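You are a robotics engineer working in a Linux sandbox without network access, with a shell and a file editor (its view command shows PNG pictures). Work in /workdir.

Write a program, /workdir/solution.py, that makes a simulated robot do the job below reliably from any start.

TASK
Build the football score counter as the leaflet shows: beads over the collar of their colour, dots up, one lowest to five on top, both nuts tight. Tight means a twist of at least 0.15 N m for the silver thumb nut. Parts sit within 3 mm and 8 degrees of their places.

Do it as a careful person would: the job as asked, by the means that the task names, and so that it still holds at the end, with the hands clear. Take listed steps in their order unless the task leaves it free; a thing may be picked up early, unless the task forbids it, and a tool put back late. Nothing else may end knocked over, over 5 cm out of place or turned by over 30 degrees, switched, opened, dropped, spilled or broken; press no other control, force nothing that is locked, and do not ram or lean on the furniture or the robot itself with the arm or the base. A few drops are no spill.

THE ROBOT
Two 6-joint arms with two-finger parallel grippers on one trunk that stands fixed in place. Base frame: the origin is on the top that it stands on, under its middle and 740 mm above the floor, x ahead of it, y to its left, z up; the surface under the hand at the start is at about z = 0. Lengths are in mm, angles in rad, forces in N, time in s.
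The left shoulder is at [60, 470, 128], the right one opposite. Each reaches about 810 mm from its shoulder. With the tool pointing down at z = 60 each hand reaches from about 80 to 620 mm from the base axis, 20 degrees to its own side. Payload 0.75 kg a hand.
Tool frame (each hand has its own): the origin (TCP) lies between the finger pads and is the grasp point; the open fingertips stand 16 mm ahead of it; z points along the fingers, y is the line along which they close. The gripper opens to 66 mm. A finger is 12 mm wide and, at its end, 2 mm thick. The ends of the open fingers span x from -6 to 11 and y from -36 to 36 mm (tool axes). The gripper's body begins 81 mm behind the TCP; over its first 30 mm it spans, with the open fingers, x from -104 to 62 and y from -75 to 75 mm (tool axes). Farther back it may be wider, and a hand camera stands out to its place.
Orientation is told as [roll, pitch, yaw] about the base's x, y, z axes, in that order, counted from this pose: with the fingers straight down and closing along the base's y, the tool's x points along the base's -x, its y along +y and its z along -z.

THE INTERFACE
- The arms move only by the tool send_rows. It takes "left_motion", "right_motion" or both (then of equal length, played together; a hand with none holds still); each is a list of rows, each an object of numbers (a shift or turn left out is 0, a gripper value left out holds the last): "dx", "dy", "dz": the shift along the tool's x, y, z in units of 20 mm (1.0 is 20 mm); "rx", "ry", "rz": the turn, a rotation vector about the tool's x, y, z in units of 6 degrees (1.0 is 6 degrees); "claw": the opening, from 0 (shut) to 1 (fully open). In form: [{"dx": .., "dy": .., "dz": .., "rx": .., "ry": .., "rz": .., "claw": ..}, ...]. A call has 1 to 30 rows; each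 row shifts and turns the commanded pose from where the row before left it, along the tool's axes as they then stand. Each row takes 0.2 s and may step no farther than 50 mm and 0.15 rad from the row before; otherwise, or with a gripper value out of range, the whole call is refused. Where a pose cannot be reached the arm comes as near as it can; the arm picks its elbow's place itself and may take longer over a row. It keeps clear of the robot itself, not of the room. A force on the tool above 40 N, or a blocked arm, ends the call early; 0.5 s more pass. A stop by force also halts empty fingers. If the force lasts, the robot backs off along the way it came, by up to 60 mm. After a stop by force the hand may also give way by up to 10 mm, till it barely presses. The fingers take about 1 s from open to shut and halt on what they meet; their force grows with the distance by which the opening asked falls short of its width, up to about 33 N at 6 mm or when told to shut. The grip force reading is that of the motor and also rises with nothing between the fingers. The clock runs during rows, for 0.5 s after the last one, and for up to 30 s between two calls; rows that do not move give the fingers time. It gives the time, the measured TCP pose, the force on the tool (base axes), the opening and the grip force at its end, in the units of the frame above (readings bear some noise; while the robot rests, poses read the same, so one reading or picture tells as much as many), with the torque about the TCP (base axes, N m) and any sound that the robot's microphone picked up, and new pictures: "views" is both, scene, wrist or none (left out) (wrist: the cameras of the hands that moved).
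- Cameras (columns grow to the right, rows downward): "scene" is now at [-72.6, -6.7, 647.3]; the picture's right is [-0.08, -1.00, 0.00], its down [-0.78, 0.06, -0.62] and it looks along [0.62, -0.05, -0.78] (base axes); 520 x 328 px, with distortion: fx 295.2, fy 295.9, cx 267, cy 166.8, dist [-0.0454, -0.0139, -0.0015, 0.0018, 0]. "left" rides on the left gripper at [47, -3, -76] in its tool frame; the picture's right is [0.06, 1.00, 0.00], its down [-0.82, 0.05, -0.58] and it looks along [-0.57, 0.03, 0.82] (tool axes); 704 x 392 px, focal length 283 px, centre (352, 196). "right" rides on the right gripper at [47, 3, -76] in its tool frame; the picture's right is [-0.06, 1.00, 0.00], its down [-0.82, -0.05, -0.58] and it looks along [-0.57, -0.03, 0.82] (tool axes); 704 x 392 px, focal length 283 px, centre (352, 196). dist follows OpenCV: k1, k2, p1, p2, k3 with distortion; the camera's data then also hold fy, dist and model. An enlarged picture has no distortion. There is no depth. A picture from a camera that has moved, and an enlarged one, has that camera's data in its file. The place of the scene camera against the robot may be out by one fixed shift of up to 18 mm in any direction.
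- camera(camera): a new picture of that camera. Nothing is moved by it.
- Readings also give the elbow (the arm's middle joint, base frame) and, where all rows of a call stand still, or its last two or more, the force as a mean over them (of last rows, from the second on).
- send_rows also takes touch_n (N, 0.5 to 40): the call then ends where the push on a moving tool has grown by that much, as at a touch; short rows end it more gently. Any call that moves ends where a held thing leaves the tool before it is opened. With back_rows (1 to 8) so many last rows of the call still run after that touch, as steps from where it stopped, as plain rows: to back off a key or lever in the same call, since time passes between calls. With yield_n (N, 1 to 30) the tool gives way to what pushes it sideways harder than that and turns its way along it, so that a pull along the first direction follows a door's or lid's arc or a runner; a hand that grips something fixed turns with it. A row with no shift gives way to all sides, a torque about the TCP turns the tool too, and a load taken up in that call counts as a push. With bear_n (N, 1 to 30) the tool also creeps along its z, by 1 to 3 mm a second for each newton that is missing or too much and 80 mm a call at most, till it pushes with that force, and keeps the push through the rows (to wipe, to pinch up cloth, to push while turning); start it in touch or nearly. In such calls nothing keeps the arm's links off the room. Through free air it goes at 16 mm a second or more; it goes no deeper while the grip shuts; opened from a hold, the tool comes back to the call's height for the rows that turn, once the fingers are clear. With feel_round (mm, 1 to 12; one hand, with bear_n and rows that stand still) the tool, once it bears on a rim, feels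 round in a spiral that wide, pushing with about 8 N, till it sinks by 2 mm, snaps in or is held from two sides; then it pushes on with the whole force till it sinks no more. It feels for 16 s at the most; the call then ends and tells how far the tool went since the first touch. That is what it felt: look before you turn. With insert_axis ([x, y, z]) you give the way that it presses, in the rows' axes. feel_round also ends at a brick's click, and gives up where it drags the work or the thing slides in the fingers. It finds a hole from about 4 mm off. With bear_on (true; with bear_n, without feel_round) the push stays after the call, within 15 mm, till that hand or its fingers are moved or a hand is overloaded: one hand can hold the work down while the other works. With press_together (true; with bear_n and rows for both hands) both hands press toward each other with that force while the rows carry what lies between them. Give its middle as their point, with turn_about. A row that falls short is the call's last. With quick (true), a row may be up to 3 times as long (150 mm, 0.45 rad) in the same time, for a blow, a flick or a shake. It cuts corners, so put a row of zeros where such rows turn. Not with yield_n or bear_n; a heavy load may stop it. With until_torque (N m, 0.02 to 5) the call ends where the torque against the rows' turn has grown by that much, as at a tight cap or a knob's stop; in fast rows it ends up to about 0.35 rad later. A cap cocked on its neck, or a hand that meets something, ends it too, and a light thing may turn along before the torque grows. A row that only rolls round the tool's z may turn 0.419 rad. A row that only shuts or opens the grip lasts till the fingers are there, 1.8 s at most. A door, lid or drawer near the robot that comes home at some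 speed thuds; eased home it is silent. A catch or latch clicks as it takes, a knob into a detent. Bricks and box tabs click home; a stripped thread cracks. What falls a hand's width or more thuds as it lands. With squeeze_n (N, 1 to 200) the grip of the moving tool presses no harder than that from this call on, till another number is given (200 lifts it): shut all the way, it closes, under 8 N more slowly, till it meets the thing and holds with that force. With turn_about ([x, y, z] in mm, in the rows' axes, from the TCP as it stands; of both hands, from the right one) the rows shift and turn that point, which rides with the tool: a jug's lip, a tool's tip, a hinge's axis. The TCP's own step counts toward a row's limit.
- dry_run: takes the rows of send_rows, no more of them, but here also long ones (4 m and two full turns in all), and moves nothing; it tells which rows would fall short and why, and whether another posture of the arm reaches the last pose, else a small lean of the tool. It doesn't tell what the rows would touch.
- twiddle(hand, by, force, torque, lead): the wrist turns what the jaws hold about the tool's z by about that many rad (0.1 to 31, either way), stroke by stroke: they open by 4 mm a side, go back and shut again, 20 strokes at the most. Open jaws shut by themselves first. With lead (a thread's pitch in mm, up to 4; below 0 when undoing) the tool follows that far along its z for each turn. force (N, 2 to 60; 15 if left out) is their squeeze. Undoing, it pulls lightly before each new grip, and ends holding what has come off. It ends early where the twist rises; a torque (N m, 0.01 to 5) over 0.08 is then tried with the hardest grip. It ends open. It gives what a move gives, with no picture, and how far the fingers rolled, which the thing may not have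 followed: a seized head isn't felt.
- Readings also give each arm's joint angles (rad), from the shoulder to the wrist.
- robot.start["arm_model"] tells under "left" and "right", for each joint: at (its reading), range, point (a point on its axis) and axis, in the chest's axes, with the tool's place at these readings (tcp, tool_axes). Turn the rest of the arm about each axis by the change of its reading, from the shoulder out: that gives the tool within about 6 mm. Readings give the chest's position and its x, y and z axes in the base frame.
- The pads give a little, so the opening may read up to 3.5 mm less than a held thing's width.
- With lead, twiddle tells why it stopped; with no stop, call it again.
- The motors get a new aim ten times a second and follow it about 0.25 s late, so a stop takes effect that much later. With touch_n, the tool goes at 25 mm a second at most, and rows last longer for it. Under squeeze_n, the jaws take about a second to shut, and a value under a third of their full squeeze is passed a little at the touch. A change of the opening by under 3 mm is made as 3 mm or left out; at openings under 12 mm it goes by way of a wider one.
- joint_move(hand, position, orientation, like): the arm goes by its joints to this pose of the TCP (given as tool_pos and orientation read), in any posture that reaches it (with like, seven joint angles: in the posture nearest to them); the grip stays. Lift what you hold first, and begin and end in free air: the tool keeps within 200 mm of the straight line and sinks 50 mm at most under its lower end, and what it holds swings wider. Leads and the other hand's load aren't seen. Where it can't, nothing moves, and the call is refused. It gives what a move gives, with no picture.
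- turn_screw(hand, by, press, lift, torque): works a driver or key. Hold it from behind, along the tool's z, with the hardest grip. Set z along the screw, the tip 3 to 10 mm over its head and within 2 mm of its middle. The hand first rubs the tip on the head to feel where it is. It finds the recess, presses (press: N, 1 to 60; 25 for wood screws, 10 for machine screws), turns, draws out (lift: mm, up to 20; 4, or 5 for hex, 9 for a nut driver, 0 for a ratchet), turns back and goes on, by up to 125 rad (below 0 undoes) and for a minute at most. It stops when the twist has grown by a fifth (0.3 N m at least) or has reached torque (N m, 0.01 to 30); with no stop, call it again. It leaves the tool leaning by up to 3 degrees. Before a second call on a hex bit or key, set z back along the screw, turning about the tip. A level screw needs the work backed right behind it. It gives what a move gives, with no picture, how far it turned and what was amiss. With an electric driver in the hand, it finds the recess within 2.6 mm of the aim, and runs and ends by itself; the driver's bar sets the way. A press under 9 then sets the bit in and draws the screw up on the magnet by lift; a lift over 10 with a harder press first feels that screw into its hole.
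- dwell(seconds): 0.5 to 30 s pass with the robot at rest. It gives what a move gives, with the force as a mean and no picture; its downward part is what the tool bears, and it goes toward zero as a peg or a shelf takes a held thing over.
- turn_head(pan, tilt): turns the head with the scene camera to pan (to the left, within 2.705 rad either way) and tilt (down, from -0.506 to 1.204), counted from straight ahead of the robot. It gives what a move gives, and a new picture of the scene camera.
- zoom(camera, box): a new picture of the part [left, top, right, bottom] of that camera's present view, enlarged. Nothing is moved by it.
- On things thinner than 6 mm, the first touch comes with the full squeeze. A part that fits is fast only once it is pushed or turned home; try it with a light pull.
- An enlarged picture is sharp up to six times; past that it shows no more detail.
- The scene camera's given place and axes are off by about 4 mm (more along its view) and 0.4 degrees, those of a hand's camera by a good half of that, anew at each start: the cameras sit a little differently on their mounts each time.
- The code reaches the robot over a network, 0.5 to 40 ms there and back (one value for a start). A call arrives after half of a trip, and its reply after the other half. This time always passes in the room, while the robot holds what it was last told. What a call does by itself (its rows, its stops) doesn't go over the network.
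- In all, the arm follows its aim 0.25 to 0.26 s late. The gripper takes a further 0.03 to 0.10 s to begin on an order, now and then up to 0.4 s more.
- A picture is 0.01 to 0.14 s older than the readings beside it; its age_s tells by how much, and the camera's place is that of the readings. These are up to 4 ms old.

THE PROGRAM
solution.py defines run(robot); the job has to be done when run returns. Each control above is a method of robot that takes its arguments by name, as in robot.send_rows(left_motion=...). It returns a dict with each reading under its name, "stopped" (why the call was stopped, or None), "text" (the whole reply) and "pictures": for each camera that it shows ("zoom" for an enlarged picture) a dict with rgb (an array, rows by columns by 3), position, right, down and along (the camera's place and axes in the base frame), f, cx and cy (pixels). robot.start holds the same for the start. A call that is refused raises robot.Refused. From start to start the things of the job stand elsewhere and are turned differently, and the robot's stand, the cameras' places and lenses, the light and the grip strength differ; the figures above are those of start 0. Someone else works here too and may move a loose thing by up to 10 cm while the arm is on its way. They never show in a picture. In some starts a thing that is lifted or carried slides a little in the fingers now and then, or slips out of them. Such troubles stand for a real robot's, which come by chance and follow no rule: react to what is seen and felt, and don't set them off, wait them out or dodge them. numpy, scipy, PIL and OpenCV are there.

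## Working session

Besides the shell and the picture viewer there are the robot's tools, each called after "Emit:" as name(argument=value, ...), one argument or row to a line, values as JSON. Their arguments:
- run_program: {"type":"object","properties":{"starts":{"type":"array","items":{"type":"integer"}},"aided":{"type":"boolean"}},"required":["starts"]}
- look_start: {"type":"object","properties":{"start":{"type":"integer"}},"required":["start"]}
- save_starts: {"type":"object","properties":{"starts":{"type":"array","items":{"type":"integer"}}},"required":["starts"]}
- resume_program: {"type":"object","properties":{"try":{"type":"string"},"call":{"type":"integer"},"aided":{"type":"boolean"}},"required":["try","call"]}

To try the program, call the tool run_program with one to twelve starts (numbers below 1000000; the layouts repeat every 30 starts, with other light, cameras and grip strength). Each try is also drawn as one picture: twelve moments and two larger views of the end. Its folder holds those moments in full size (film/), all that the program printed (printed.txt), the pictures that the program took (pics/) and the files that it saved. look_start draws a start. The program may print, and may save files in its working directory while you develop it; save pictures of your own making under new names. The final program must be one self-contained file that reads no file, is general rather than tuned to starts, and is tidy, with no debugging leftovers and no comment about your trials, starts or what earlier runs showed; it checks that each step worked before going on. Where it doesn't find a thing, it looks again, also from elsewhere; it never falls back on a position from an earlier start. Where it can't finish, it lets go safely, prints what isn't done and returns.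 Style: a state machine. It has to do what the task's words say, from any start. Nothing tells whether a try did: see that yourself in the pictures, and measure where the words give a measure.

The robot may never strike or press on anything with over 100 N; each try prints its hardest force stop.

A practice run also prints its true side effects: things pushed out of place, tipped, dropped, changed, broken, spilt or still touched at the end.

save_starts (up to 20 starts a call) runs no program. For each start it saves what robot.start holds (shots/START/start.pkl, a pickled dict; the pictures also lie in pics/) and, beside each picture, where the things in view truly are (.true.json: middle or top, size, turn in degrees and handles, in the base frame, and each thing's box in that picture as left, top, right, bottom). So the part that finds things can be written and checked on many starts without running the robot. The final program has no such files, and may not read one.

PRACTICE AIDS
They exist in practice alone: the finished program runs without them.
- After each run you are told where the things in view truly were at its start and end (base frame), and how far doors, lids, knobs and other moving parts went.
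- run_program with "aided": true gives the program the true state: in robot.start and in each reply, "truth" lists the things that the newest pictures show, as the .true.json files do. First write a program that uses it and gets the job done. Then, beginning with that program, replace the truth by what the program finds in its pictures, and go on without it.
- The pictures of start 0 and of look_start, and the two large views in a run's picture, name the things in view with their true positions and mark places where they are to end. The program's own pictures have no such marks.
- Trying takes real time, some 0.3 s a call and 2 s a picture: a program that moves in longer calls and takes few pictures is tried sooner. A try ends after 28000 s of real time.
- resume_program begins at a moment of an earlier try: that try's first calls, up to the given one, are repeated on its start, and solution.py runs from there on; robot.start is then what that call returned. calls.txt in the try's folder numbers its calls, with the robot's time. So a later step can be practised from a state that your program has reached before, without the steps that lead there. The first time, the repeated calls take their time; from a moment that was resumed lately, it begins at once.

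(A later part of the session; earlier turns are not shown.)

Emit:
run_program(
  starts=[1,3,5,19,23,18,62,34],
)

```text
start 1: the program ran to its end; ended at 1024 s after 784 calls; force stops 0; side effects: none; picture: runs/028_start1/film.png
truly, at the start (base frame, mm): score counter foot middle [267.0, 67.0, 94.0], turned -89.0 degrees; red number one bead middle [186.0, 160.0, 14.0], turned 83.0 degrees; red number two bead middle [188.0, 338.0, 17.0], turned 94.0 degrees; red number three bead middle [286.0, 277.0, 17.0], turned -89.0 degrees; red number four bead middle [284.0, 347.0, 17.0], turned -89.0 degrees; red number five bead middle [192.0, 260.0, 17.0], turned -38.0 degrees; blue number one bead middle [219.0, -258.0, 14.0], turned 39.0 degrees; blue number two bead middle [360.0, -66.0, 17.0], turned 124.0 degrees; blue number three bead middle [337.0, -213.0, 17.0], turned 42.0 degrees; blue number four bead middle [192.0, -88.0, 17.0], turned -27.0 degrees; blue number five bead middle [210.0, -158.0, 17.0], turned 121.0 degrees; counter end bar middle [396.0, 273.0, 16.0], turned 127.0 degrees; silver thumb nut middle [305.0, 176.0, 18.0], turned -107.0 degrees; silver thumb nut middle [297.0, -14.0, 14.0], turned -3.0 degrees; blue bead board middle [280.0, -140.0, 4.0], turned -90.0 degrees; red bead board middle [281.0, 277.0, 8.0], turned -89.0 degrees
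truly, at the end (base frame, mm): score counter foot middle [266.0, 67.0, 94.0], turned -89.0 degrees; red number one bead middle [266.0, 100.0, 34.0], turned 128.0 degrees; red number two bead middle [265.0, 99.0, 52.0], turned 83.0 degrees; red number three bead middle [266.0, 99.0, 70.0], turned -109.0 degrees; red number four bead middle [266.0, 99.0, 88.0], turned -119.0 degrees; red number five bead middle [266.0, 99.0, 106.0], turned -42.0 degrees; blue number one bead middle [266.0, 35.0, 34.0], turned -117.0 degrees; blue number two bead middle [267.0, 35.0, 52.0], turned 116.0 degrees; blue number three bead middle [266.0, 36.0, 70.0], turned -58.0 degrees; blue number four bead middle [266.0, 35.0, 88.0], turned -44.0 degrees; blue number five bead middle [266.0, 35.0, 106.0], turned 67.0 degrees; counter end bar middle [266.0, 67.0, 172.0], turned 91.0 degrees; silver thumb nut middle [266.0, 99.0, 189.0], turned -126.0 degrees; silver thumb nut middle [266.0, 35.0, 189.0], turned -127.0 degrees; red-striped towel middle [346.0, 521.0, 20.0], its own corners [[441.0, 598.0, 2.0], [374.0, 513.0, 1.0], [283.0, 443.0, 1.0], [299.0, 630.0, 1.0]], 24% lying open; table football ball middle [389.0, -364.0, 22.0], turned 60.0 degrees
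The score counter is built and both nuts are tight.

start 3: the program ran to its end; ended at 964 s after 716 calls; force stops 0; side effects: none; picture: runs/028_start3/film.png
truly, at the start (base frame, mm): score counter foot middle [305.0, 89.0, 94.0], turned -88.0 degrees; red number one bead middle [186.0, 194.0, 17.0], turned 21.0 degrees; red number two bead middle [197.0, 376.0, 17.0], turned -166.0 degrees; red number three bead middle [307.0, 323.0, 17.0], turned -19.0 degrees; red number four bead middle [366.0, 198.0, 17.0], turned 51.0 degrees; red number five bead middle [206.0, 251.0, 17.0], turned -139.0 degrees; blue number one bead middle [177.0, -253.0, 17.0], turned -21.0 degrees; blue number two bead middle [301.0, -184.0, 17.0], turned 67.0 degrees; blue number three bead middle [212.0, -184.0, 17.0], turned 54.0 degrees; blue number four bead middle [316.0, -109.0, 17.0], turned -10.0 degrees; blue number five bead middle [361.0, -182.0, 17.0], turned 171.0 degrees; counter end bar middle [382.0, 297.0, 15.0], turned 90.0 degrees; silver thumb nut middle [435.0, 229.0, 10.0], turned 106.0 degrees; silver thumb nut middle [351.0, -59.0, 18.0], turned 115.0 degrees; score counter leaflet middle [564.0, -21.0, 133.0], turned -87.0 degrees; blue bead board middle [273.0, -155.0, 4.0], turned -95.0 degrees
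truly, at the end (base frame, mm): score counter foot middle [305.0, 90.0, 94.0], turned -88.0 degrees; red number one bead middle [303.0, 121.0, 34.0], turned 73.0 degrees; red number two bead middle [304.0, 121.0, 52.0], turned 176.0 degrees; red number three bead middle [304.0, 121.0, 70.0], turned -34.0 degrees; red number four bead middle [304.0, 121.0, 88.0], turned 63.0 degrees; red number five bead middle [303.0, 121.0, 106.0], turned -163.0 degrees; blue number one bead middle [306.0, 58.0, 34.0], turned -26.0 degrees; blue number two bead middle [306.0, 57.0, 52.0], turned 77.0 degrees; blue number three bead middle [305.0, 57.0, 70.0], turned 32.0 degrees; blue number four bead middle [305.0, 57.0, 88.0], turned -12.0 degrees; blue number five bead middle [306.0, 58.0, 106.0], turned 176.0 degrees; counter end bar middle [305.0, 90.0, 172.0], turned 92.0 degrees; silver thumb nut middle [306.0, 58.0, 189.0], turned 56.0 degrees; silver thumb nut middle [303.0, 122.0, 188.0], turned -116.0 degrees; table football ball middle [299.0, -347.0, 22.0], turned 92.0 degrees; small ball dish middle [299.0, -347.0, 10.0], turned -88.0 degrees
The score counter is built and both nuts are tight.

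start 5: the program ran to its end; ended at 1025 s after 768 calls; force stops 0; side effects: none; picture: runs/028_start5/film.png
truly, at the start (base frame, mm): score counter foot middle [320.0, -90.0, 94.0], turned 162.0 degrees; red number one bead middle [279.0, 44.0, 17.0], turned -63.0 degrees; red number two bead middle [244.0, 222.0, 17.0], turned 28.0 degrees; red number three bead middle [328.0, 148.0, 17.0], turned -135.0 degrees; red number four bead middle [335.0, 200.0, 17.0], turned -90.0 degrees; red number five bead middle [252.0, 126.0, 17.0], turned 101.0 degrees; blue number one bead middle [437.0, -213.0, 13.0], turned -71.0 degrees; blue number two bead middle [433.0, -270.0, 14.0], turned 1.0 degrees; blue number three bead middle [260.0, -258.0, 17.0], turned 150.0 degrees; blue number four bead middle [332.0, -241.0, 17.0], turned 87.0 degrees; blue number five bead middle [327.0, -312.0, 17.0], turned 13.0 degrees; counter end bar middle [444.0, 205.0, 16.0], turned -132.0 degrees; silver thumb nut middle [387.0, 111.0, 18.0], turned -122.0 degrees; silver thumb nut middle [271.0, -345.0, 18.0], turned -167.0 degrees; red bead board middle [330.0, 130.0, 8.0], turned -90.0 degrees; blue bead board middle [330.0, -290.0, 4.0], turned -90.0 degrees
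truly, at the end (base frame, mm): score counter foot middle [321.0, -94.0, 94.0], turned 159.0 degrees; red number one bead middle [351.0, -104.0, 34.0], turned -111.0 degrees; red number two bead middle [351.0, -104.0, 52.0], turned 39.0 degrees; red number three bead middle [351.0, -105.0, 70.0], turned 50.0 degrees; red number four bead middle [351.0, -105.0, 88.0], turned 20.0 degrees; blue number one bead middle [290.0, -82.0, 34.0], turned 19.0 degrees; blue number two bead middle [291.0, -83.0, 52.0], turned 83.0 degrees; blue number three bead middle [291.0, -83.0, 70.0], turned 132.0 degrees; blue number four bead middle [291.0, -82.0, 88.0], turned 63.0 degrees; blue number five bead middle [291.0, -82.0, 106.0], turned 6.0 degrees; counter end bar middle [320.0, -93.0, 172.0], turned -20.0 degrees; silver thumb nut middle [291.0, -82.0, 188.0], turned -139.0 degrees; silver thumb nut middle [351.0, -105.0, 188.0], turned -17.0 degrees; table football ball middle [412.0, -490.0, 22.0], turned 75.0 degrees; red-striped towel middle [396.0, 371.0, 20.0], its own corners [[491.0, 448.0, 2.0], [424.0, 363.0, 1.0], [333.0, 293.0, 1.0], [349.0, 480.0, 1.0]], 24% lying open; small ball dish middle [412.0, -490.0, 10.0], turned -105.0 degrees
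The score counter is built and both nuts are tight.

start 19: the program ran to its end; ended at 1471 s after 1040 calls; force stops 0; side effects: none; picture: runs/028_start19/film.png
truly, at the start (base frame, mm): score counter foot middle [161.0, 62.0, 94.0], turned 127.0 degrees; red number one bead middle [143.0, 288.0, 17.0], turned -134.0 degrees; red number two bead middle [299.0, 388.0, 17.0], turned 139.0 degrees; red number three bead middle [399.0, 279.0, 9.0], turned 71.0 degrees; red number four bead middle [328.0, 160.0, 14.0], turned -15.0 degrees; red number five bead middle [197.0, 289.0, 17.0], turned -171.0 degrees; blue number one bead middle [295.0, -131.0, 17.0], turned 110.0 degrees; blue number two bead middle [224.0, -53.0, 17.0], turned 93.0 degrees; blue number three bead middle [236.0, -162.0, 17.0], turned 44.0 degrees; blue number four bead middle [163.0, -50.0, 17.0], turned 109.0 degrees; blue number five bead middle [326.0, -235.0, 14.0], turned 128.0 degrees; counter end bar middle [295.0, 280.0, 23.0], turned -90.0 degrees; silver thumb nut middle [232.0, 175.0, 18.0], turned -71.0 degrees; silver thumb nut middle [243.0, -249.0, 18.0], turned 132.0 degrees; score counter leaflet middle [489.0, -16.0, 133.0], turned -90.0 degrees; blue bead board middle [223.0, -141.0, 4.0], turned -90.0 degrees
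truly, at the end (base frame, mm): score counter foot middle [198.0, 87.0, 94.0], turned 92.0 degrees; red number one bead middle [200.0, 55.0, 34.0], turned -143.0 degrees; red number two bead middle [200.0, 55.0, 52.0], turned 150.0 degrees; red number three bead middle [200.0, 55.0, 70.0], turned 32.0 degrees; red number four bead middle [200.0, 55.0, 88.0], turned -103.0 degrees; red number five bead middle [200.0, 54.0, 106.0], turned -163.0 degrees; blue number one bead middle [197.0, 118.0, 34.0], turned 125.0 degrees; blue number two bead middle [197.0, 118.0, 52.0], turned 125.0 degrees; blue number three bead middle [197.0, 119.0, 70.0], turned 50.0 degrees; blue number four bead middle [198.0, 119.0, 88.0], turned 152.0 degrees; blue number five bead middle [197.0, 118.0, 106.0], turned -103.0 degrees; counter end bar middle [198.0, 87.0, 172.0], turned -88.0 degrees; silver thumb nut middle [200.0, 55.0, 188.0], turned -73.0 degrees; silver thumb nut middle [197.0, 118.0, 189.0], turned 69.0 degrees; red-striped towel middle [296.0, 521.0, 20.0], its own corners [[391.0, 598.0, 2.0], [324.0, 513.0, 1.0], [233.0, 443.0, 1.0], [249.0, 630.0, 1.0]], 24% lying open; table football ball middle [345.0, -345.0, 22.0], turned 74.0 degrees
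The score counter is built and both nuts are tight.

start 23: the program ran to its end; ended at 693 s after 655 calls; force stops 0; side effects: none; picture: runs/028_start23/film.png
truly, at the start (base frame, mm): score counter foot middle [189.0, 46.0, 94.0], turned 7.0 degrees; red number one bead middle [180.0, 161.0, 17.0], turned -45.0 degrees; red number two bead middle [160.0, 331.0, 17.0], turned 58.0 degrees; red number three bead middle [221.0, 271.0, 17.0], turned 166.0 degrees; red number four bead middle [368.0, 291.0, 9.0], turned -35.0 degrees; red number five bead middle [129.0, 246.0, 15.0], turned 22.0 degrees; blue number one bead middle [218.0, -88.0, 17.0], turned 98.0 degrees; blue number two bead middle [287.0, -106.0, 17.0], turned -54.0 degrees; blue number three bead middle [212.0, -293.0, 17.0], turned -173.0 degrees; blue number four bead middle [126.0, -97.0, 14.0], turned -81.0 degrees; blue number five bead middle [237.0, -226.0, 17.0], turned -136.0 degrees; counter end bar middle [295.0, 230.0, 23.0], turned -90.0 degrees; silver thumb nut middle [301.0, 112.0, 10.0], turned -84.0 degrees; silver thumb nut middle [100.0, -322.0, 10.0], turned 163.0 degrees; score counter leaflet middle [487.0, 28.0, 133.0], turned -87.0 degrees; red bead board middle [230.0, 230.0, 8.0], turned -90.0 degrees
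truly, at the end (base frame, mm): score counter foot middle [234.0, 59.0, 94.0], turned -23.0 degrees; red number one bead middle [204.0, 72.0, 34.0], turned 10.0 degrees; red number two bead middle [205.0, 72.0, 52.0], turned 43.0 degrees; red number three bead middle [204.0, 71.0, 70.0], turned 166.0 degrees; red number four bead middle [205.0, 72.0, 88.0], turned -100.0 degrees; red number five bead middle [205.0, 72.0, 106.0], turned 66.0 degrees; blue number one bead middle [263.0, 46.0, 34.0], turned 75.0 degrees; blue number two bead middle [264.0, 46.0, 52.0], turned -46.0 degrees; blue number three bead middle [262.0, 46.0, 70.0], turned -159.0 degrees; blue number four bead middle [264.0, 46.0, 88.0], turned -114.0 degrees; blue number five bead middle [263.0, 46.0, 106.0], turned -105.0 degrees; counter end bar middle [234.0, 59.0, 172.0], turned -23.0 degrees; silver thumb nut middle [100.0, -322.0, 10.0], turned 163.0 degrees; table football ball middle [275.0, -374.0, 22.0], turned 125.0 degrees; red-striped towel middle [296.0, 471.0, 20.0], its own corners [[391.0, 548.0, 2.0], [324.0, 463.0, 1.0], [233.0, 393.0, 1.0], [249.0, 580.0, 1.0]], 24% lying open; small ball dish middle [275.0, -374.0, 10.0], turned -55.0 degrees
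Not done (a thumb nut cannot be taken where it lies): a tight nut on the red rod, a tight nut on the blue rod.

start 18: the program ran to its end; ended at 1127 s after 858 calls; force stops 0; side effects: none; picture: runs/028_start18/film.png
truly, at the start (base frame, mm): score counter foot middle [356.0, 1.0, 94.0], turned 7.0 degrees; red number one bead middle [242.0, 144.0, 17.0], turned -2.0 degrees; red number two bead middle [247.0, 319.0, 17.0], turned -3.0 degrees; red number three bead middle [321.0, 159.0, 17.0], turned 129.0 degrees; red number four bead middle [487.0, 236.0, 9.0], turned -105.0 degrees; red number five bead middle [276.0, 253.0, 17.0], turned 169.0 degrees; blue number one bead middle [303.0, -213.0, 17.0], turned -75.0 degrees; blue number two bead middle [373.0, -96.0, 17.0], turned 34.0 degrees; blue number three bead middle [427.0, -130.0, 17.0], turned 103.0 degrees; blue number four bead middle [401.0, -185.0, 17.0], turned -139.0 degrees; blue number five bead middle [383.0, -285.0, 17.0], turned 121.0 degrees; counter end bar middle [380.0, 264.0, 23.0], turned -145.0 degrees; silver thumb nut middle [466.0, 125.0, 10.0], turned -36.0 degrees; silver thumb nut middle [300.0, -139.0, 18.0], turned 137.0 degrees; blue bead board middle [330.0, -192.0, 4.0], turned -93.0 degrees; red bead board middle [330.0, 230.0, 8.0], turned -90.0 degrees
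truly, at the end (base frame, mm): score counter foot middle [329.0, 43.0, 94.0], turned 33.0 degrees; red number one bead middle [303.0, 26.0, 34.0], turned 74.0 degrees; red number two bead middle [302.0, 26.0, 52.0], turned 4.0 degrees; red number three bead middle [303.0, 26.0, 70.0], turned 169.0 degrees; red number four bead middle [303.0, 26.0, 88.0], turned 91.0 degrees; red number five bead middle [302.0, 26.0, 106.0], turned 121.0 degrees; blue number one bead middle [356.0, 60.0, 34.0], turned -73.0 degrees; blue number two bead middle [356.0, 61.0, 52.0], turned 107.0 degrees; blue number three bead middle [356.0, 61.0, 70.0], turned -125.0 degrees; blue number four bead middle [356.0, 61.0, 88.0], turned -150.0 degrees; blue number five bead middle [356.0, 61.0, 106.0], turned 73.0 degrees; counter end bar middle [330.0, 44.0, 172.0], turned -147.0 degrees; silver thumb nut middle [356.0, 61.0, 188.0], turned 92.0 degrees; silver thumb nut middle [303.0, 26.0, 188.0], turned 173.0 degrees; table football ball middle [353.0, -385.0, 22.0], turned 101.0 degrees; small ball dish middle [353.0, -385.0, 10.0], turned -79.0 degrees
The score counter is built and both nuts are tight.

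start 62: the program ran to its end; ended at 1167 s after 880 calls; force stops 0; side effects: none; picture: runs/028_start62/film.png
truly, at the start (base frame, mm): score counter foot middle [302.0, 8.0, 94.0], turned -21.0 degrees; red number one bead middle [286.0, 156.0, 17.0], turned 135.0 degrees; red number two bead middle [255.0, 312.0, 17.0], turned -80.0 degrees; red number three bead middle [335.0, 230.0, 17.0], turned -90.0 degrees; red number four bead middle [335.0, 300.0, 17.0], turned -90.0 degrees; red number five bead middle [270.0, 230.0, 17.0], turned -90.0 degrees; blue number one bead middle [434.0, -180.0, 14.0], turned 102.0 degrees; blue number two bead middle [431.0, -117.0, 15.0], turned 44.0 degrees; blue number three bead middle [306.0, -91.0, 17.0], turned -141.0 degrees; blue number four bead middle [354.0, -171.0, 17.0], turned 135.0 degrees; blue number five bead middle [277.0, -201.0, 17.0], turned 164.0 degrees; counter end bar middle [440.0, 314.0, 14.0], turned -158.0 degrees; silver thumb nut middle [448.0, 131.0, 10.0], turned -60.0 degrees; silver thumb nut middle [294.0, -284.0, 18.0], turned 82.0 degrees; red bead board middle [330.0, 230.0, 8.0], turned -90.0 degrees; blue bead board middle [330.0, -190.0, 4.0], turned -90.0 degrees
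truly, at the end (base frame, mm): score counter foot middle [312.0, 39.0, 94.0], turned 9.0 degrees; red number one bead middle [280.0, 34.0, 34.0], turned 127.0 degrees; red number two bead middle [281.0, 34.0, 52.0], turned -37.0 degrees; red number three bead middle [281.0, 34.0, 70.0], turned -77.0 degrees; red number four bead middle [281.0, 34.0, 88.0], turned -81.0 degrees; red number five bead middle [281.0, 33.0, 106.0], turned -67.0 degrees; blue number one bead middle [344.0, 44.0, 34.0], turned -168.0 degrees; blue number three bead middle [343.0, 44.0, 70.0], turned -109.0 degrees; blue number four bead middle [343.0, 44.0, 88.0], turned 161.0 degrees; blue number five bead middle [344.0, 44.0, 106.0], turned 31.0 degrees; counter end bar middle [312.0, 40.0, 172.0], turned 8.0 degrees; silver thumb nut middle [280.0, 34.0, 188.0], turned 176.0 degrees; silver thumb nut middle [344.0, 44.0, 188.0], turned -179.0 degrees; red-striped towel middle [396.0, 471.0, 20.0], its own corners [[491.0, 548.0, 2.0], [424.0, 463.0, 1.0], [333.0, 393.0, 1.0], [349.0, 580.0, 1.0]], 24% lying open; table football ball middle [384.0, -358.0, 22.0], turned 125.0 degrees; small ball dish middle [384.0, -358.0, 10.0], turned -55.0 degrees
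The score counter is built and both nuts are tight.

start 34: the program ran to its end; ended at 1054 s after 793 calls; force stops 0; side effects: none; picture: runs/028_start34/film.png
truly, at the start (base frame, mm): score counter foot middle [255.0, -45.0, 94.0], turned -99.0 degrees; red number one bead middle [235.0, 116.0, 17.0], turned -147.0 degrees; red number two bead middle [232.0, 289.0, 17.0], turned -144.0 degrees; red number three bead middle [351.0, 64.0, 15.0], turned 112.0 degrees; red number four bead middle [424.0, 254.0, 9.0], turned 58.0 degrees; red number five bead middle [202.0, 211.0, 17.0], turned 41.0 degrees; blue number one bead middle [237.0, -210.0, 17.0], turned 151.0 degrees; blue number two bead middle [310.0, -177.0, 17.0], turned -21.0 degrees; blue number three bead middle [249.0, -358.0, 14.0], turned -13.0 degrees; blue number four bead middle [377.0, -343.0, 17.0], turned 81.0 degrees; blue number five bead middle [378.0, -223.0, 17.0], turned 175.0 degrees; counter end bar middle [379.0, 166.0, 18.0], turned -167.0 degrees; silver thumb nut middle [409.0, 91.0, 10.0], turned 58.0 degrees; silver thumb nut middle [342.0, -283.0, 18.0], turned -164.0 degrees; blue bead board middle [293.0, -239.0, 4.0], turned -88.0 degrees; red bead board middle [280.0, 180.0, 8.0], turned -90.0 degrees
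truly, at the end (base frame, mm): score counter foot middle [262.0, -52.0, 94.0], turned -108.0 degrees; red number one bead middle [272.0, -22.0, 34.0], turned -103.0 degrees; red number two bead middle [271.0, -22.0, 52.0], turned 168.0 degrees; red number three bead middle [272.0, -22.0, 70.0], turned 42.0 degrees; red number four bead middle [272.0, -22.0, 88.0], turned -34.0 degrees; red number five bead middle [272.0, -22.0, 106.0], turned 27.0 degrees; blue number one bead middle [252.0, -82.0, 34.0], turned 100.0 degrees; blue number two bead middle [252.0, -83.0, 52.0], turned -25.0 degrees; blue number three bead middle [252.0, -83.0, 70.0], turned 163.0 degrees; blue number four bead middle [252.0, -83.0, 88.0], turned 86.0 degrees; blue number five bead middle [252.0, -83.0, 106.0], turned -171.0 degrees; counter end bar middle [261.0, -53.0, 172.0], turned 71.0 degrees; silver thumb nut middle [272.0, -22.0, 189.0], turned 154.0 degrees; silver thumb nut middle [252.0, -83.0, 188.0], turned -26.0 degrees; red-striped towel middle [346.0, 421.0, 20.0], its own corners [[441.0, 498.0, 2.0], [374.0, 413.0, 1.0], [283.0, 343.0, 1.0], [299.0, 530.0, 1.0]], 24% lying open; table football ball middle [405.0, -459.0, 22.0], turned 91.0 degrees
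The score counter is built and both nuts are tight.
```

```bash
cd /workdir; pkill -f "top -b"; pkill -f "seq 1 200"; sed -n '71,84p' tmp/top.log | cut -c1-110; for r in runs/028_*; do echo "== $r $(grep CPU $r/log.txt)"; grep -h "TROUBLE\|REPLY\|  shift\|UNDO\|twists\|  lay" $r/log.txt | cut -c1-175 | awk '!s[substr($0,13,60)]++'; done
```

```text
18:17:41
top - 18:17:41 up  5:01,  0 users,  load average: 0.72, 0.50, 0.43
%Cpu(s):100.0 us,  0.0 sy,  0.0 ni,  0.0 id,  0.0 wa,  0.0 hi,  0.0 si,  0.0 st 
MiB Mem :   3984.7 total,   1801.0 free,   1941.1 used,    476.9 buff/cache     
 5059 agent     20   0  613280 267848  62872 R  98.2   6.6   1:07.30 python3.13
 5067 agent     20   0  602772 257468  62916 R  98.2   6.3   1:05.20 python3.13
 5048 agent     20   0   19392  15908   8776 S   4.9   0.4   0:02.45 python3.13
18:19:41
top - 18:19:41 up  5:03,  0 users,  load average: 0.47, 0.48, 0.43
%Cpu(s): 85.0 us,  5.0 sy,  0.0 ni, 10.0 id,  0.0 wa,  0.0 hi,  0.0 si,  0.0 st 
MiB Mem :   3984.7 total,   1824.9 free,   1921.0 used,    473.8 buff/cache     
 5059 agent     20   0  613280 267848  62872 R  99.2   6.6   1:45.36 python3.13
 5014 agent     20   0  581568 236016  62632 R  74.4   5.8   1:36.05 python3.13
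    1 root      10 -10   75628  21780   9956 S   5.0   0.5   0:58.40 process_a+
== runs/028_start1 CPU 84.91 T 935.00
TROUBLE 282 PICK the blue bead 3 the blue bead 3 is not where it was seen
  twists [0.24 0.21 0.26 0.21 0.22 0.19 0.18 0.03 0.15 0.22 0.25 0.33 0.31] F [0.6, -4.6, 5.1]
  lay a thumb nut [422.79 -38.31  22.02] tilt 84.41 tool 32.00 148.88
  lay a thumb nut [230.8  286.93  33.01] tilt 55.89 tool 16.00 70.74
  twists [0.27 0.23 0.17 0.12 0.12 0.14 0.14 0.27 0.29 0.32 0.35] F [0.8, -4.0, 3.9]
UNDO red [-0.21 -0.27 -0.25 -0.19 -0.22 -0.21 -0.21 -0.13 -0.15 -0.18 -0.12 -0.14 -0.14 -0.1  -0.06 -0.13 -0.06 -0.08 -0.04 -0.09 -0.05 -0.08]
UNDO blue [-0.25 -0.3  -0.22 -0.27 -0.22 -0.24 -0.17 -0.16 -0.16 -0.12 -0.18 -0.15 -0.11 -0.09 -0.09 -0.09 -0.12 -0.03 -0.08 -0.11 -0.07 -0.05]
== runs/028_start18 CPU 89.94 T 1045.30
  shift [-40.    32.     0.42] right red [323.52  -4.45  97.93] lean 40.00 9.02
  shift [-16.    40.     0.28] left blue [368.94   4.99  97.93] lean 40.00 9.09
  lay a thumb nut [307.4  244.01  28.92] tilt 0.49 tool 0.00 20.26
  twists [ 0.09  0.13  0.02  0.08 -0.03  0.07  0.17  0.16  0.19  0.21  0.27  0.24  0.31  0.31] F [4.8, -9.4, 6.1]
  lay a thumb nut [309.56 246.94  29.25] tilt 0.32 tool 24.00 23.84
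  twists [0.13 0.15 0.08 0.05 0.12 0.13 0.18 0.2  0.24 0.24 0.25 0.24 0.27 0.22 0.21 0.15 0.12 0.13 0.18 0.24 0.2  0.17] F [-0.3, -1.9, 3.7]
  twists [ 0.21  0.18  0.16  0.07  0.06 -0.01  0.1   0.18  0.21  0.33  0.28  0.33  0.29  0.28  0.26  0.07  0.12  0.15  0.11  0.15  0.23  0.19] F [-2.7, 5.3, 2.3]
UNDO blue [-0.09 -0.07 -0.08 -0.1  -0.18 -0.17 -0.22 -0.26 -0.23 -0.19 -0.18 -0.18 -0.14 -0.15 -0.12 -0.13 -0.11 -0.12 -0.08 -0.08 -0.1  -0.04]
UNDO red [-0.23 -0.24 -0.18 -0.18 -0.19 -0.15 -0.19 -0.19 -0.12 -0.01 -0.04 -0.01 -0.05 -0.11 -0.04 -0.14 -0.15 -0.13 -0.17 -0.23 -0.2  -0.29]
== runs/028_start19 CPU 139.37 T 1384.80
  shift [48.    8.   -0.14] left blue [138.71  89.35  72.4 ] lean 60.00 9.87
  shift [8.   8.   0.14] left blue [188.61 104.26  97.93] lean 40.00 9.60
  shift [8.   0.   0.14] left blue [188.59 111.19  97.93] lean 40.00 9.60
  shift [8.   0.   0.14] left blue [188.68 111.55  97.93] lean 40.00 9.60
  shift [8.   0.   0.14] left blue [188.5  112.11  97.93] lean 40.00 9.60
  shift [8.   0.   0.14] left blue [188.53 112.62  97.93] lean 40.00 9.61
  shift [8.   0.   0.14] left blue [188.41 113.07  97.93] lean 40.00 9.61
  shift [8.   0.   0.14] left blue [188.51 113.57  97.93] lean 40.00 9.61
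  shift [8.   0.   0.14] left blue [188.69 114.23  97.93] lean 40.00 9.61
  shift [8.   0.   0.14] left blue [188.44 115.48  97.93] lean 40.00 9.61
  shift [8.   0.   0.14] left blue [188.57 116.14  97.93] lean 40.00 9.61
  shift [8.   0.   0.14] left blue [188.9  117.18  97.93] lean 40.00 9.62
  lay the blue bead 5 [ 258.79 -161.64   26.46] tilt 4.29 tool 32.00 24.52
  shift [8.   0.   0.14] left blue [188.89 115.75 147.93] lean 40.00 11.58
  lay a thumb nut [341.95   0.81  22.4 ] tilt 0.12 tool 0.00 25.12
  twists [0.21 0.23 0.17 0.19 0.17 0.06 0.13 0.12 0.24 0.29 0.26 0.31 0.33] F [0.5, -1.8, 5.9]
  lay a thumb nut [214.67 294.82  27.72] tilt 3.98 tool 40.00 23.05
  twists [0.23 0.2  0.15 0.19 0.02 0.14 0.22 0.27 0.24 0.26 0.32 0.33] F [-1.2, 5.2, 0.5]
UNDO blue [-0.25 -0.24 -0.21 -0.25 -0.2  -0.2  -0.21 -0.16 -0.14 -0.18 -0.13 -0.14 -0.12 -0.13 -0.1  -0.09 -0.09 -0.09 -0.09 -0.05 -0.12 -0.08]
UNDO red [-0.03 -0.12 -0.23 -0.24 -0.21 -0.21 -0.24 -0.25 -0.19 -0.17 -0.19 -0.15 -0.13 -0.15 -0.13 -0.13 -0.1  -0.09 -0.1  -0.06 -0.11 -0.08]
== runs/028_start23 CPU 192.62 T 693.00
  shift [48.    0.   -0.14] left blue [225.15  49.51  97.93] lean 40.00 9.53
TROUBLE 530 CHOOSE_GRASP a thumb nut a thumb nut cannot be taken where it lies
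== runs/028_start3 CPU 77.45 T 882.30
TROUBLE 505 PICK a thumb nut the left arm finds no free way
  lay a thumb nut [235.51 292.62  32.63] tilt 4.41 tool 8.00 19.11
  twists [0.19 0.19 0.28 0.25 0.35 0.33] F [2.5, -3.3, 6.5]
  twists [0.24 0.25 0.24 0.37 0.32] F [5.5, -8.9, 10.7]
UNDO red [-0.19 -0.22 -0.23 -0.26 -0.26 -0.25 -0.25 -0.21 -0.21 -0.16 -0.14 -0.14 -0.1  -0.15 -0.14 -0.14 -0.12 -0.08 -0.08 -0.12 -0.08 -0.07]
UNDO blue [-0.27 -0.19 -0.22 -0.16 -0.2  -0.15 -0.18 -0.14 -0.12 -0.12 -0.14 -0.14 -0.13 -0.09 -0.09 -0.07 -0.09 -0.12 -0.04 -0.08 -0.11 -0.03]
== runs/028_start34 CPU 71.71 T 958.50
TROUBLE 245 PICK the red bead 3 the red bead 3 is not where it was seen
  twists [0.15 0.22 0.21 0.23 0.23 0.15 0.11 0.12 0.14 0.21 0.26 0.28 0.31 0.38] F [1.9, 2.3, 5.4]
  lay a thumb nut [ 325.99 -245.44   31.1 ] tilt 0.33 tool 24.00 21.00
  twists [0.14 0.15 0.17 0.16 0.25 0.27 0.25 0.19 0.15 0.06 0.16 0.21 0.25 0.24 0.31 0.3 ] F [-3.5, -9.2, -0.2]
UNDO blue [-0.25 -0.24 -0.22 -0.18 -0.17 -0.16 -0.16 -0.13 -0.12 -0.14 -0.17 -0.23 -0.22 -0.26 -0.24 -0.23 -0.19 -0.14 -0.17 -0.13 -0.13 -0.11]
UNDO red [-0.26 -0.3  -0.27 -0.27 -0.21 -0.19 -0.19 -0.15 -0.14 -0.15 -0.09 -0.12 -0.11 -0.1  -0.07 -0.07 -0.09 -0.11 -0.08 -0.04 -0.03 -0.07]
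== runs/028_start5 CPU 70.41 T 934.40
  lay the end bar [138.53 -33.74  19.79] tilt 0.52 tool 24.00 24.47
REPLY 514.90 right stopped in row 7 (right hand): the held thing left the tool; the commanded pose is now the measured one None
TROUBLE 515 AIM the end bar the right arm was stopped on its way: stopped in row 7 (right hand): the held thing left the tool; the commanded pose is now the measured one
  lay a thumb nut [209.79 -32.92  22.21] tilt 16.04 tool 16.00 39.52
  twists [0.16 0.15 0.2  0.21 0.22 0.27 0.29 0.3  0.27 0.25 0.27 0.14 0.17 0.26 0.3  0.35] F [-0.8, -1.5, 0.8]
  twists [0.19 0.19 0.27 0.19 0.12 0.19 0.25 0.24 0.28 0.33 0.3 ] F [6.2, 9.5, 11.7]
UNDO red [-0.31 -0.24 -0.26 -0.27 -0.25 -0.19 -0.2  -0.24 -0.17 -0.21 -0.11 -0.1  -0.12 -0.13 -0.11 -0.11 -0.11 -0.1  -0.14 -0.07 -0.05 -0.06]
UNDO blue [-0.21 -0.26 -0.2  -0.26 -0.23 -0.24 -0.24 -0.22 -0.17 -0.17 -0.16 -0.19 -0.08 -0.1  -0.12 -0.12 -0.09 -0.12 -0.14 -0.06 -0.09 -0.09]
== runs/028_start62 CPU 101.94 T 1080.50
TROUBLE 34 CALIBRATE the red bead 1 the left hand's camera does not show the foot as expected
  shift [-16.    32.     0.14] right blue [327.69  -7.79  97.93] lean 40.00 8.98
  shift [-8. 16.  0.] right blue [331.19  17.63  97.93] lean 40.00 9.02
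  shift [-8.    8.    0.14] right blue [334.94  25.74  97.93] lean 40.00 8.75
TROUBLE 634 THREAD the end bar the end bar does not go down
  twists [0.25 0.19 0.19 0.14 0.06 0.08 0.16 0.2  0.27 0.3  0.3 ] F [0.0, -1.1, 2.3]
  lay a thumb nut [ 281.5  -136.99   29.82] tilt 0.09 tool 0.00 75.98
  lay a thumb nut [309.44 241.88  30.02] tilt 0.18 tool 24.00 23.25
  twists [0.17 0.19 0.06 0.03 0.09 0.2  0.21 0.28 0.28 0.27 0.32 0.36] F [0.2, -1.5, 2.4]
UNDO red [-0.06 -0.07  0.   -0.07 -0.08 -0.17 -0.26 -0.23 -0.22 -0.2  -0.18 -0.14 -0.16 -0.15 -0.13 -0.11 -0.09 -0.09 -0.09 -0.06 -0.08 -0.12]
UNDO blue [-0.15 -0.16 -0.02 -0.09 -0.08 -0.12 -0.15 -0.19 -0.17 -0.26 -0.23 -0.22 -0.22 -0.19 -0.17 -0.17 -0.17 -0.12 -0.1  -0.16 -0.11 -0.13]
```

```bash
cd /workdir
awk '/seat the end bar/{f=1} f' runs/028_start23/log.txt | cut -c1-150 | head -36; echo; for s in 18 62 19; do grep -A4 "  shift" runs/028_start$s/log.txt | grep -v "SURVEY\|^--\|FIND\|SHIFT" | head -9 | cut -c1-150; grep "  off" runs/028_start$s/log.txt | cut -c60-; done
```

```text
  seat the end bar height 0.54 aside 0.55 tilt 0.70 q 0.61
530 FIND_PART
  seen nut 0 [ 100.91 -320.76   14.44] tilt 178.85 q 0.61
530 CHOOSE_GRASP
TROUBLE 530 CHOOSE_GRASP a thumb nut a thumb nut cannot be taken where it lies
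530 RECOVER
534 SURVEY
  scene foot [ 0.25 -0.13  0.52] [-0.13 -0.41 -0.51] [0.84 0.   0.82 0.93]
534 FIND_PART
  seen nut 0 [ 100.89 -320.68   14.59] tilt 178.92 q 0.61
534 CHOOSE_GRASP
TROUBLE 534 CHOOSE_GRASP a thumb nut a thumb nut cannot be taken where it lies
534 RECOVER
538 SURVEY
  scene foot [ 0.25 -0.13  0.51] [-0.13 -0.41 -0.49] [0.84 0.   0.83 0.93]
538 FIND_PART
  seen nut 0 [235.12 542.95  14.25] tilt 45.97 q 0.50
  seen nut 0 [350.69 538.09   5.61] tilt 43.90 q 0.47
  seen nut 0 [239.06 400.84  24.54] tilt 81.28 q 0.46
  seen nut 0 [349.95 409.97  15.44] tilt 47.69 q 0.30
  seen nut 0 [226.97 461.88  14.34] tilt 98.95 q 0.49
  seen nut 0 [317.12 401.34  19.39] tilt 47.61 q 0.42
  seen nut 0 [334.6  541.17   7.23] tilt 50.41 q 0.41
  seen nut 0 [248.23 419.4   16.65] tilt 93.61 q 0.59
538 CHOOSE_GRASP
TROUBLE 538 CHOOSE_GRASP a thumb nut a thumb nut cannot be taken where it lies
538 RECOVER
554 SURVEY
  scene foot [ 0.25 -0.14  0.52] [-0.13 -0.41 -0.5 ] [0.84 0.   0.83 0.93]
554 FIND_PART
  seen nut 0 [235.99 544.08  12.58] tilt 47.32 q 0.42
  seen nut 0 [350.03 537.7    6.21] tilt 43.84 q 0.48
  seen nut 0 [239.15 400.97  24.45] tilt 81.36 q 0.46
  seen nut 0 [343.07 407.89   9.06] tilt 55.18 q 0.32
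  seen nut 0 [227.53 463.25  12.71] tilt 97.68 q 0.42
  seen nut 0 [317.4  401.38  19.13] tilt 47.62 q 0.41

  shift [-40.    32.     0.42] right red [323.52  -4.45  97.93] lean 40.00 9.02
  foot by [-0.47  1.21  0.78  0.   -0.    0.  ] (0.8353845106636736, 246)
  scene foot [  5.36 -14.85   0.1 ] [-0.14 -0.38 -9.77] [0.48 0.43 0.21 0.63]
  scene foot [-2.22  1.99 -0.  ] [-0.17 -0.36  3.05] [0.76 0.74 0.88 0.96]
  shift [-16.    40.     0.28] left blue [368.94   4.99  97.93] lean 40.00 9.09
  foot by [-0.02  0.34  0.86 -0.    0.   -0.02] (0.8096554045710643, 214)
  scene foot [-1.18 -1.76 -0.49] [-0.12 -0.38  0.51] [0.41 0.4  0.19 0.37]
  scene foot [-1.71  1.67 -0.55] [-0.16 -0.43 -1.43] [0.83 0.63 0.94 0.96]
hift [ 4.3  -4.15 -8.92] foot [355.3    0.56] 6.69
  shift [-16.    32.     0.14] right blue [327.69  -7.79  97.93] lean 40.00 8.98
  foot by [-0.96  0.56  0.06 -0.    0.    0.  ] (0.7770637435322356, 213)
  scene foot [-1.5  -5.61 -0.03] [-0.31  0.16  9.11] [0.74 0.8  0.9  0.94]
  shift [-8. 16.  0.] right blue [331.19  17.63  97.93] lean 40.00 9.02
  foot by [-0.95  0.24 -0.13  0.    0.    0.01] (0.7987630875392353, 207)
  scene foot [ 0.1  -4.9   0.07] [-0.32  0.14  6.17] [0.73 0.81 0.86 0.94]
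  shift [-8.    8.    0.14] right blue [334.94  25.74  97.93] lean 40.00 8.75
  foot by [-0.7   0.34 -0.38  0.    0.    0.01] (0.8032972280091878, 199)
  scene foot [-0.39  1.69  0.84] [-0.32  0.13 -4.04] [0.72 0.83 0.85 0.95]
hift [-7.89 -0.09  0.6 ] foot [297.86   5.07] -21.22
  shift [48.    8.   -0.14] left blue [138.71  89.35  72.4 ] lean 60.00 9.87
  foot by [-1.8  -1.34  0.1  -0.   -0.   -0.  ] (0.6845406420391966, 210)
  scene foot [-8.7  -2.94  0.3 ] [  0.42  -0.11 -21.49] [0.78 0.78 0.89 0.96]
  shift [8.   8.   0.14] left blue [188.61 104.26  97.93] lean 40.00 9.60
  foot by [-0.26 -0.15  1.53 -0.   -0.   -0.  ] (0.7023663358048344, 219)
  scene foot [-4.26 -0.46  0.4 ] [ 0.4  -0.14 -7.71] [0.79 0.79 0.89 0.96]
  shift [8.   0.   0.14] left blue [188.59 111.19  97.93] lean 40.00 9.60
  foot by [-0.44 -1.16  0.56 -0.   -0.    0.  ] (0.7083653971404028, 221)
  scene foot [-3.38  0.52  0.39] [ 0.41 -0.17 -7.65] [0.76 0.79 0.89 0.96]
hift [ 1.95 -3.84  1.89] foot [156.25  63.31] 126.90
```

```bash
cd /workdir && f(){ echo "== $1"; awk -v a=$2 -v b=$3 '/^[0-9]+ /{t=$1} t>=a && t<=b' runs/028_start$1/log.txt | grep -v "scene foot\|^[0-9]* \(CHOOSE\|FIND\|SURVEY\|RECOVER\|PICK\)\|  miss\|seat a" | cut -c1-150; }; f 62 8 60 | tr '\n' ' '; echo; f 62 612 660; f 3 480 520;  f 1 275 292; f 34 238 256
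```

```text
== 62 37 LOOK_AROUND 41 CALIBRATE   view left 0.73   view left 0.72   view left 0.70   view left 0.72   view left 0.67   view right 0.80   view right 0.78   view right 0.78   view right 0.78   view right 0.78   off [1.24 0.63 2.36 0.34 0.63 1.33 0.54 0.87 0.37 0.66] shift [-7.89 -0.09  0.6 ] foot [297.86   5.07] -21.22 
== 62
619 AIM
  close the end bar by [0.13 0.2  0.11] tilt 0.60 turned 0.59 q 0.55
  hold [-1.06 -0.13  9.43] axis [  0.3    0.85 -57.29] open 35.00 force 32.50
  foot by [-0.51 -0.25  0.54] -0.58 [ 0.49  0.54  0.82  0.6  50.   45.    8.    1.  ]
  fit red cost 3.11 lowest 164.40 [-1.06  0.57  0.83  0.    1.77 -1.11]
  over [0.44 0.3 ]
  settle 2 True [ 0.11 -0.11  0.4 ]
630 THREAD
  down 176.00 [-0.01 -0.21 -0.59] [11.2, -21.0, 6.2]
  down 163.40 [-0.14 -0.12  7.2 ] [2.6, -4.6, 13.7]
TROUBLE 634 THREAD the end bar the end bar does not go down
641 AIM
  close the end bar by [ 0.74  0.25 -7.23] tilt 2.69 turned 2.49 q 0.47
  hold [-0.37 -0.43 16.66] axis [ -1.71   2.32 -57.22] open 35.00 force 33.40
  foot by [-0.64  0.84 -0.17] -0.16 [ 0.73  0.71  0.    0.   50.   48.    0.    0.  ]
  fit red cost 2.91 lowest 164.40 [-1.04  0.53  0.86 -0.05  1.73  2.04]
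  over [0.72 0.6 ]
  settle 2 True [-0.38 -0.18 -0.29]
656 THREAD
  down 176.00 [0.14 0.15 0.23] [10.6, -19.8, 5.6]
  down 163.40 [-0.5  -0.3   3.08] [9.6, -17.5, 7.1]
== 3
482 AIM
  close the end bar by [ 0.34 -0.25 -0.35] tilt 1.05 turned 1.01 q 0.56
  hold [-0.02 -0.15 15.33] axis [ -0.33   0.67 -57.29] open 35.10 force 32.80
  foot by [ 1.1   0.67 -0.21] -0.20 [ 0.74  0.82  0.77  0.   50.   28.   14.    0.  ]
  fit red cost 1.39 lowest 164.40 [-1.    0.32  1.2   0.01  1.61  0.54]
  over [-0.08 -0.97]
  settle 2 True [ 0.19 -0.1  -0.13]
494 THREAD
  down 176.00 [-0.13  0.19  0.73] [0.9, -4.1, 4.0]
  down 163.40 [-0.45 -0.08  2.82] [-5.4, 6.6, -2.6]
  seat the end bar height 1.16 aside 0.32 tilt 0.71 q 0.67
  seen nut 0 [351.26 -58.3   18.26] tilt 0.43 q 0.74
  plan a thumb nut [351.83 -58.36  17.44] tilt 0.00 left cost 12.07 hold [-1.37  0.   12.08] [ 23.3   -0.   -52.34]
TROUBLE 505 PICK a thumb nut the left arm finds no free way
  seen nut 0 [353.97 -58.63  14.4 ] tilt 0.39 q 0.74
  plan a thumb nut [351.97 -58.41  17.26] tilt 0.00 left cost 7.74 hold [ 0.7 -0.  12.3] [-11.91  -0.   -56.04]
  close a thumb nut by [-2.01 -0.63  2.59] tilt 0.71 turned 0.71 q 0.67
  close a thumb nut by [ 0.13 -0.09 -0.05] tilt 0.32 turned 0.32 q 0.69
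  close a thumb nut by [-0.26 -0.73  0.67] tilt 0.18 turned 0.05 q 0.67
  hold [ 1.75 -0.1  12.97] axis [-12.32  -0.03 -55.96] open 26.60 force 33.00
== 1
  seen blue 3 [ 338.62 -212.4    13.03] tilt 0.57 q 0.81
  plan the blue bead 3 [ 335.85 -211.06   16.98] tilt 0.00 right cost 12.21 hold [ 0.81  0.   10.83] [-23.3   -0.   -52.34]
  close the blue bead 3 by [ -1.85 -16.6   -0.88] tilt 22.61 turned 22.61 q 0.01
TROUBLE 282 PICK the blue bead 3 the blue bead 3 is not where it was seen
  seen blue 3 [ 262.11 -157.55   11.07] tilt 0.52 q 0.77
  plan the blue bead 3 [ 258.7  -156.07   17.  ] tilt 0.00 right cost 12.61 hold [ 0.81  0.   10.83] [-23.3   -0.   -52.34]
  close the blue bead 3 by [-0.77  1.53 -0.61] tilt 0.17 turned 0.17 q 0.78
  close the blue bead 3 by [0.01 0.02 0.36] tilt 0.13 turned 0.13 q 0.76
  close the blue bead 3 by [-0.59 -0.44  0.42] tilt 0.23 turned 0.23 q 0.78
  hold [ 0.8  -0.18 10.19] axis [-22.94  -0.13 -52.5 ] open 30.80 force 27.60
== 34
  seen red 3 [349.4   61.9    9.03] tilt 29.50 q 0.83
  plan the red bead 3 [345.24  61.24  15.23] tilt 29.50 left cost 8.95 hold [0. 0. 9.] [-33.68  -0.   -46.35]
  close the red bead 3 by [ 2.51 -1.55 -0.35] tilt 30.19 turned 0.87 q 0.85
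  close the red bead 3 by [-0.09 -0.01  0.29] tilt 30.27 turned 0.07 q 0.84
  close the red bead 3 by [ 2.65 -1.23  0.33] tilt 29.64 turned 1.92 q 0.85
  hold [-2.43 -0.08  8.01] axis [-32.72  -1.04 -47.02] open 30.80 force 23.40
```

```bash
cd /workdir && f(){ echo "== $1"; awk -v a=$2 -v b=$3 '/^[0-9]+ /{t=$1} t>=a && t<=b' runs/028_start$1/log.txt | grep -v "scene foot\|^[0-9]* \(CHOOSE\|FIND\|SURVEY\|RECOVER\|PICK\)\|  miss\|seat a" | cut -c1-150; }; f 1 660 800 | grep "seen\|plan\|lay\|hold"; f 5 490 545 | grep "seen\|plan\|lay\|hold\|TROU"; grep -h "down 1[67][36]\.[04]0" runs/028_*/log.txt | grep -v "173.00" | cut -c8-40 | tr '\n' ' '
```

```text
  seen nut 0 [289.51 -12.53  22.68] tilt 90.43 q 0.79
  plan a thumb nut [294.84 -12.66  14.22] tilt 90.43 right cost 146.72 hold [-2.92 -0.    7.31] [49.62 -0.   28.65]
  hold [-2.54  0.06  5.64] axis [51.32  0.24 25.48] open 26.20 force 28.10
  lay a thumb nut [422.79 -38.31  22.02] tilt 84.41 tool 32.00 148.88
  seen nut 0 [418.97 -37.78  19.06] tilt 89.64 q 0.59
  seen nut 0 [272.37 607.27  13.76] tilt 129.60 q 0.41
  seen nut 0 [280.46 437.7   11.67] tilt 47.19 q 0.39
  seen nut 0 [385.57 473.31   2.24] tilt 138.05 q 0.43
  seen nut 0 [ 681.28 -394.29   12.03] tilt 38.77 q 0.31
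  seen nut 0 [ 679.87 -442.67   21.94] tilt 141.12 q 0.43
  seen nut 0 [364.25 452.96  21.21] tilt 43.47 q 0.41
  seen nut 0 [267.09 514.18  16.59] tilt 98.93 q 0.51
  seen nut 0 [ 675.82 -355.96    1.94] tilt 38.74 q 0.36
  plan a thumb nut [423.14 -38.07  14.08] tilt 89.64 left cost 71.45 hold [-3.21  0.   10.04] [ 54.49   0.   -17.71]
  hold [-1.76  0.01 10.09] axis [ 54.46  -0.29 -17.81] open 26.00 force 28.00
  lay a thumb nut [230.8  286.93  33.01] tilt 55.89 tool 16.00 70.74
  seen nut 0 [227.18 284.11  22.18] tilt 44.57 q 0.71
  plan a thumb nut [228.48 285.27  19.73] tilt 44.57 left cost 22.48 hold [ 0.    0.   12.37] [  0.    0.  -57.3]
  hold [ 0.02 -0.19 12.07] axis [ -0.01   0.04 -57.3 ] open 26.60 force 28.30
  hold [ 0.33 -0.46 11.77] axis [ -0.01   0.04 -57.3 ] open 26.60 force 28.50
  seen bar 0 [134.58 -35.93   9.01] tilt 1.03 q 0.77
  plan the end bar [135.07 -35.98   7.59] tilt 1.03 right cost 17.13 hold [-1.63  0.   12.65] [ 23.3    0.   -52.34]
  hold [-2.02 -0.1  10.05] axis [ 23.52   0.27 -52.25] open 35.00 force 33.20
TROUBLE 515 AIM the end bar the right arm was stopped on its way: stopped in row 7 (right hand): the held thing left the tool; the commanded pose is n
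  seen bar 0 [ 119.49 -117.82    7.18] tilt 0.24 q 0.76
  plan the end bar [ 119.49 -117.82    7.18] tilt 0.24 right cost 18.55 hold [ 1.63  0.   12.65] [-23.3   -0.   -52.34]
  hold [ 1.94  0.42 12.82] axis [-23.47  -0.   -52.27] open 35.00 force 32.70
  hold [ 2.73  0.37 12.22] axis [-23.54  -0.99 -52.23] open 35.00 force 32.80
176.00 [-0.57  0.64  1.01] [5.7,  163.40 [-0.51  0.03  2.09] [-0.9, 176.00 [-0.3   1.15 -1.14] [14.2, 163.40 [-0.06  1.42  3.14] [8.2,  176.00 [0.38 0.68 0.88] [2.0, -1. 163.40 [-0.56  0.22  2.08] [1.5,  176.00 [-0.54  0.43  1.06] [7.1,  163.40 [0.03 0.1  1.49] [2.0, -8. 176.00 [-0.13  0.19  0.73] [0.9,  163.40 [-0.45 -0.08  2.82] [-5.4, 176.00 [-0.19  1.4   1.45] [8.5,  163.40 [0.24 1.07 3.07] [-2.7, 5. 176.00 [-0.74  0.19  2.15] [7.7,  163.40 [-0.17  0.17  1.03] [3.0,  176.00 [ 0.21 -0.4  -4.58] [7.6,  163.40 [ 0.24 -0.52  3.23] [-0.2, 176.00 [-0.01 -0.21 -0.59] [11.2, 163.40 [-0.14 -0.12  7.2 ] [2.6,  176.00 [0.14 0.15 0.23] [10.6, -1 163.40 [-0.5  -0.3   3.08] [9.6,  
```

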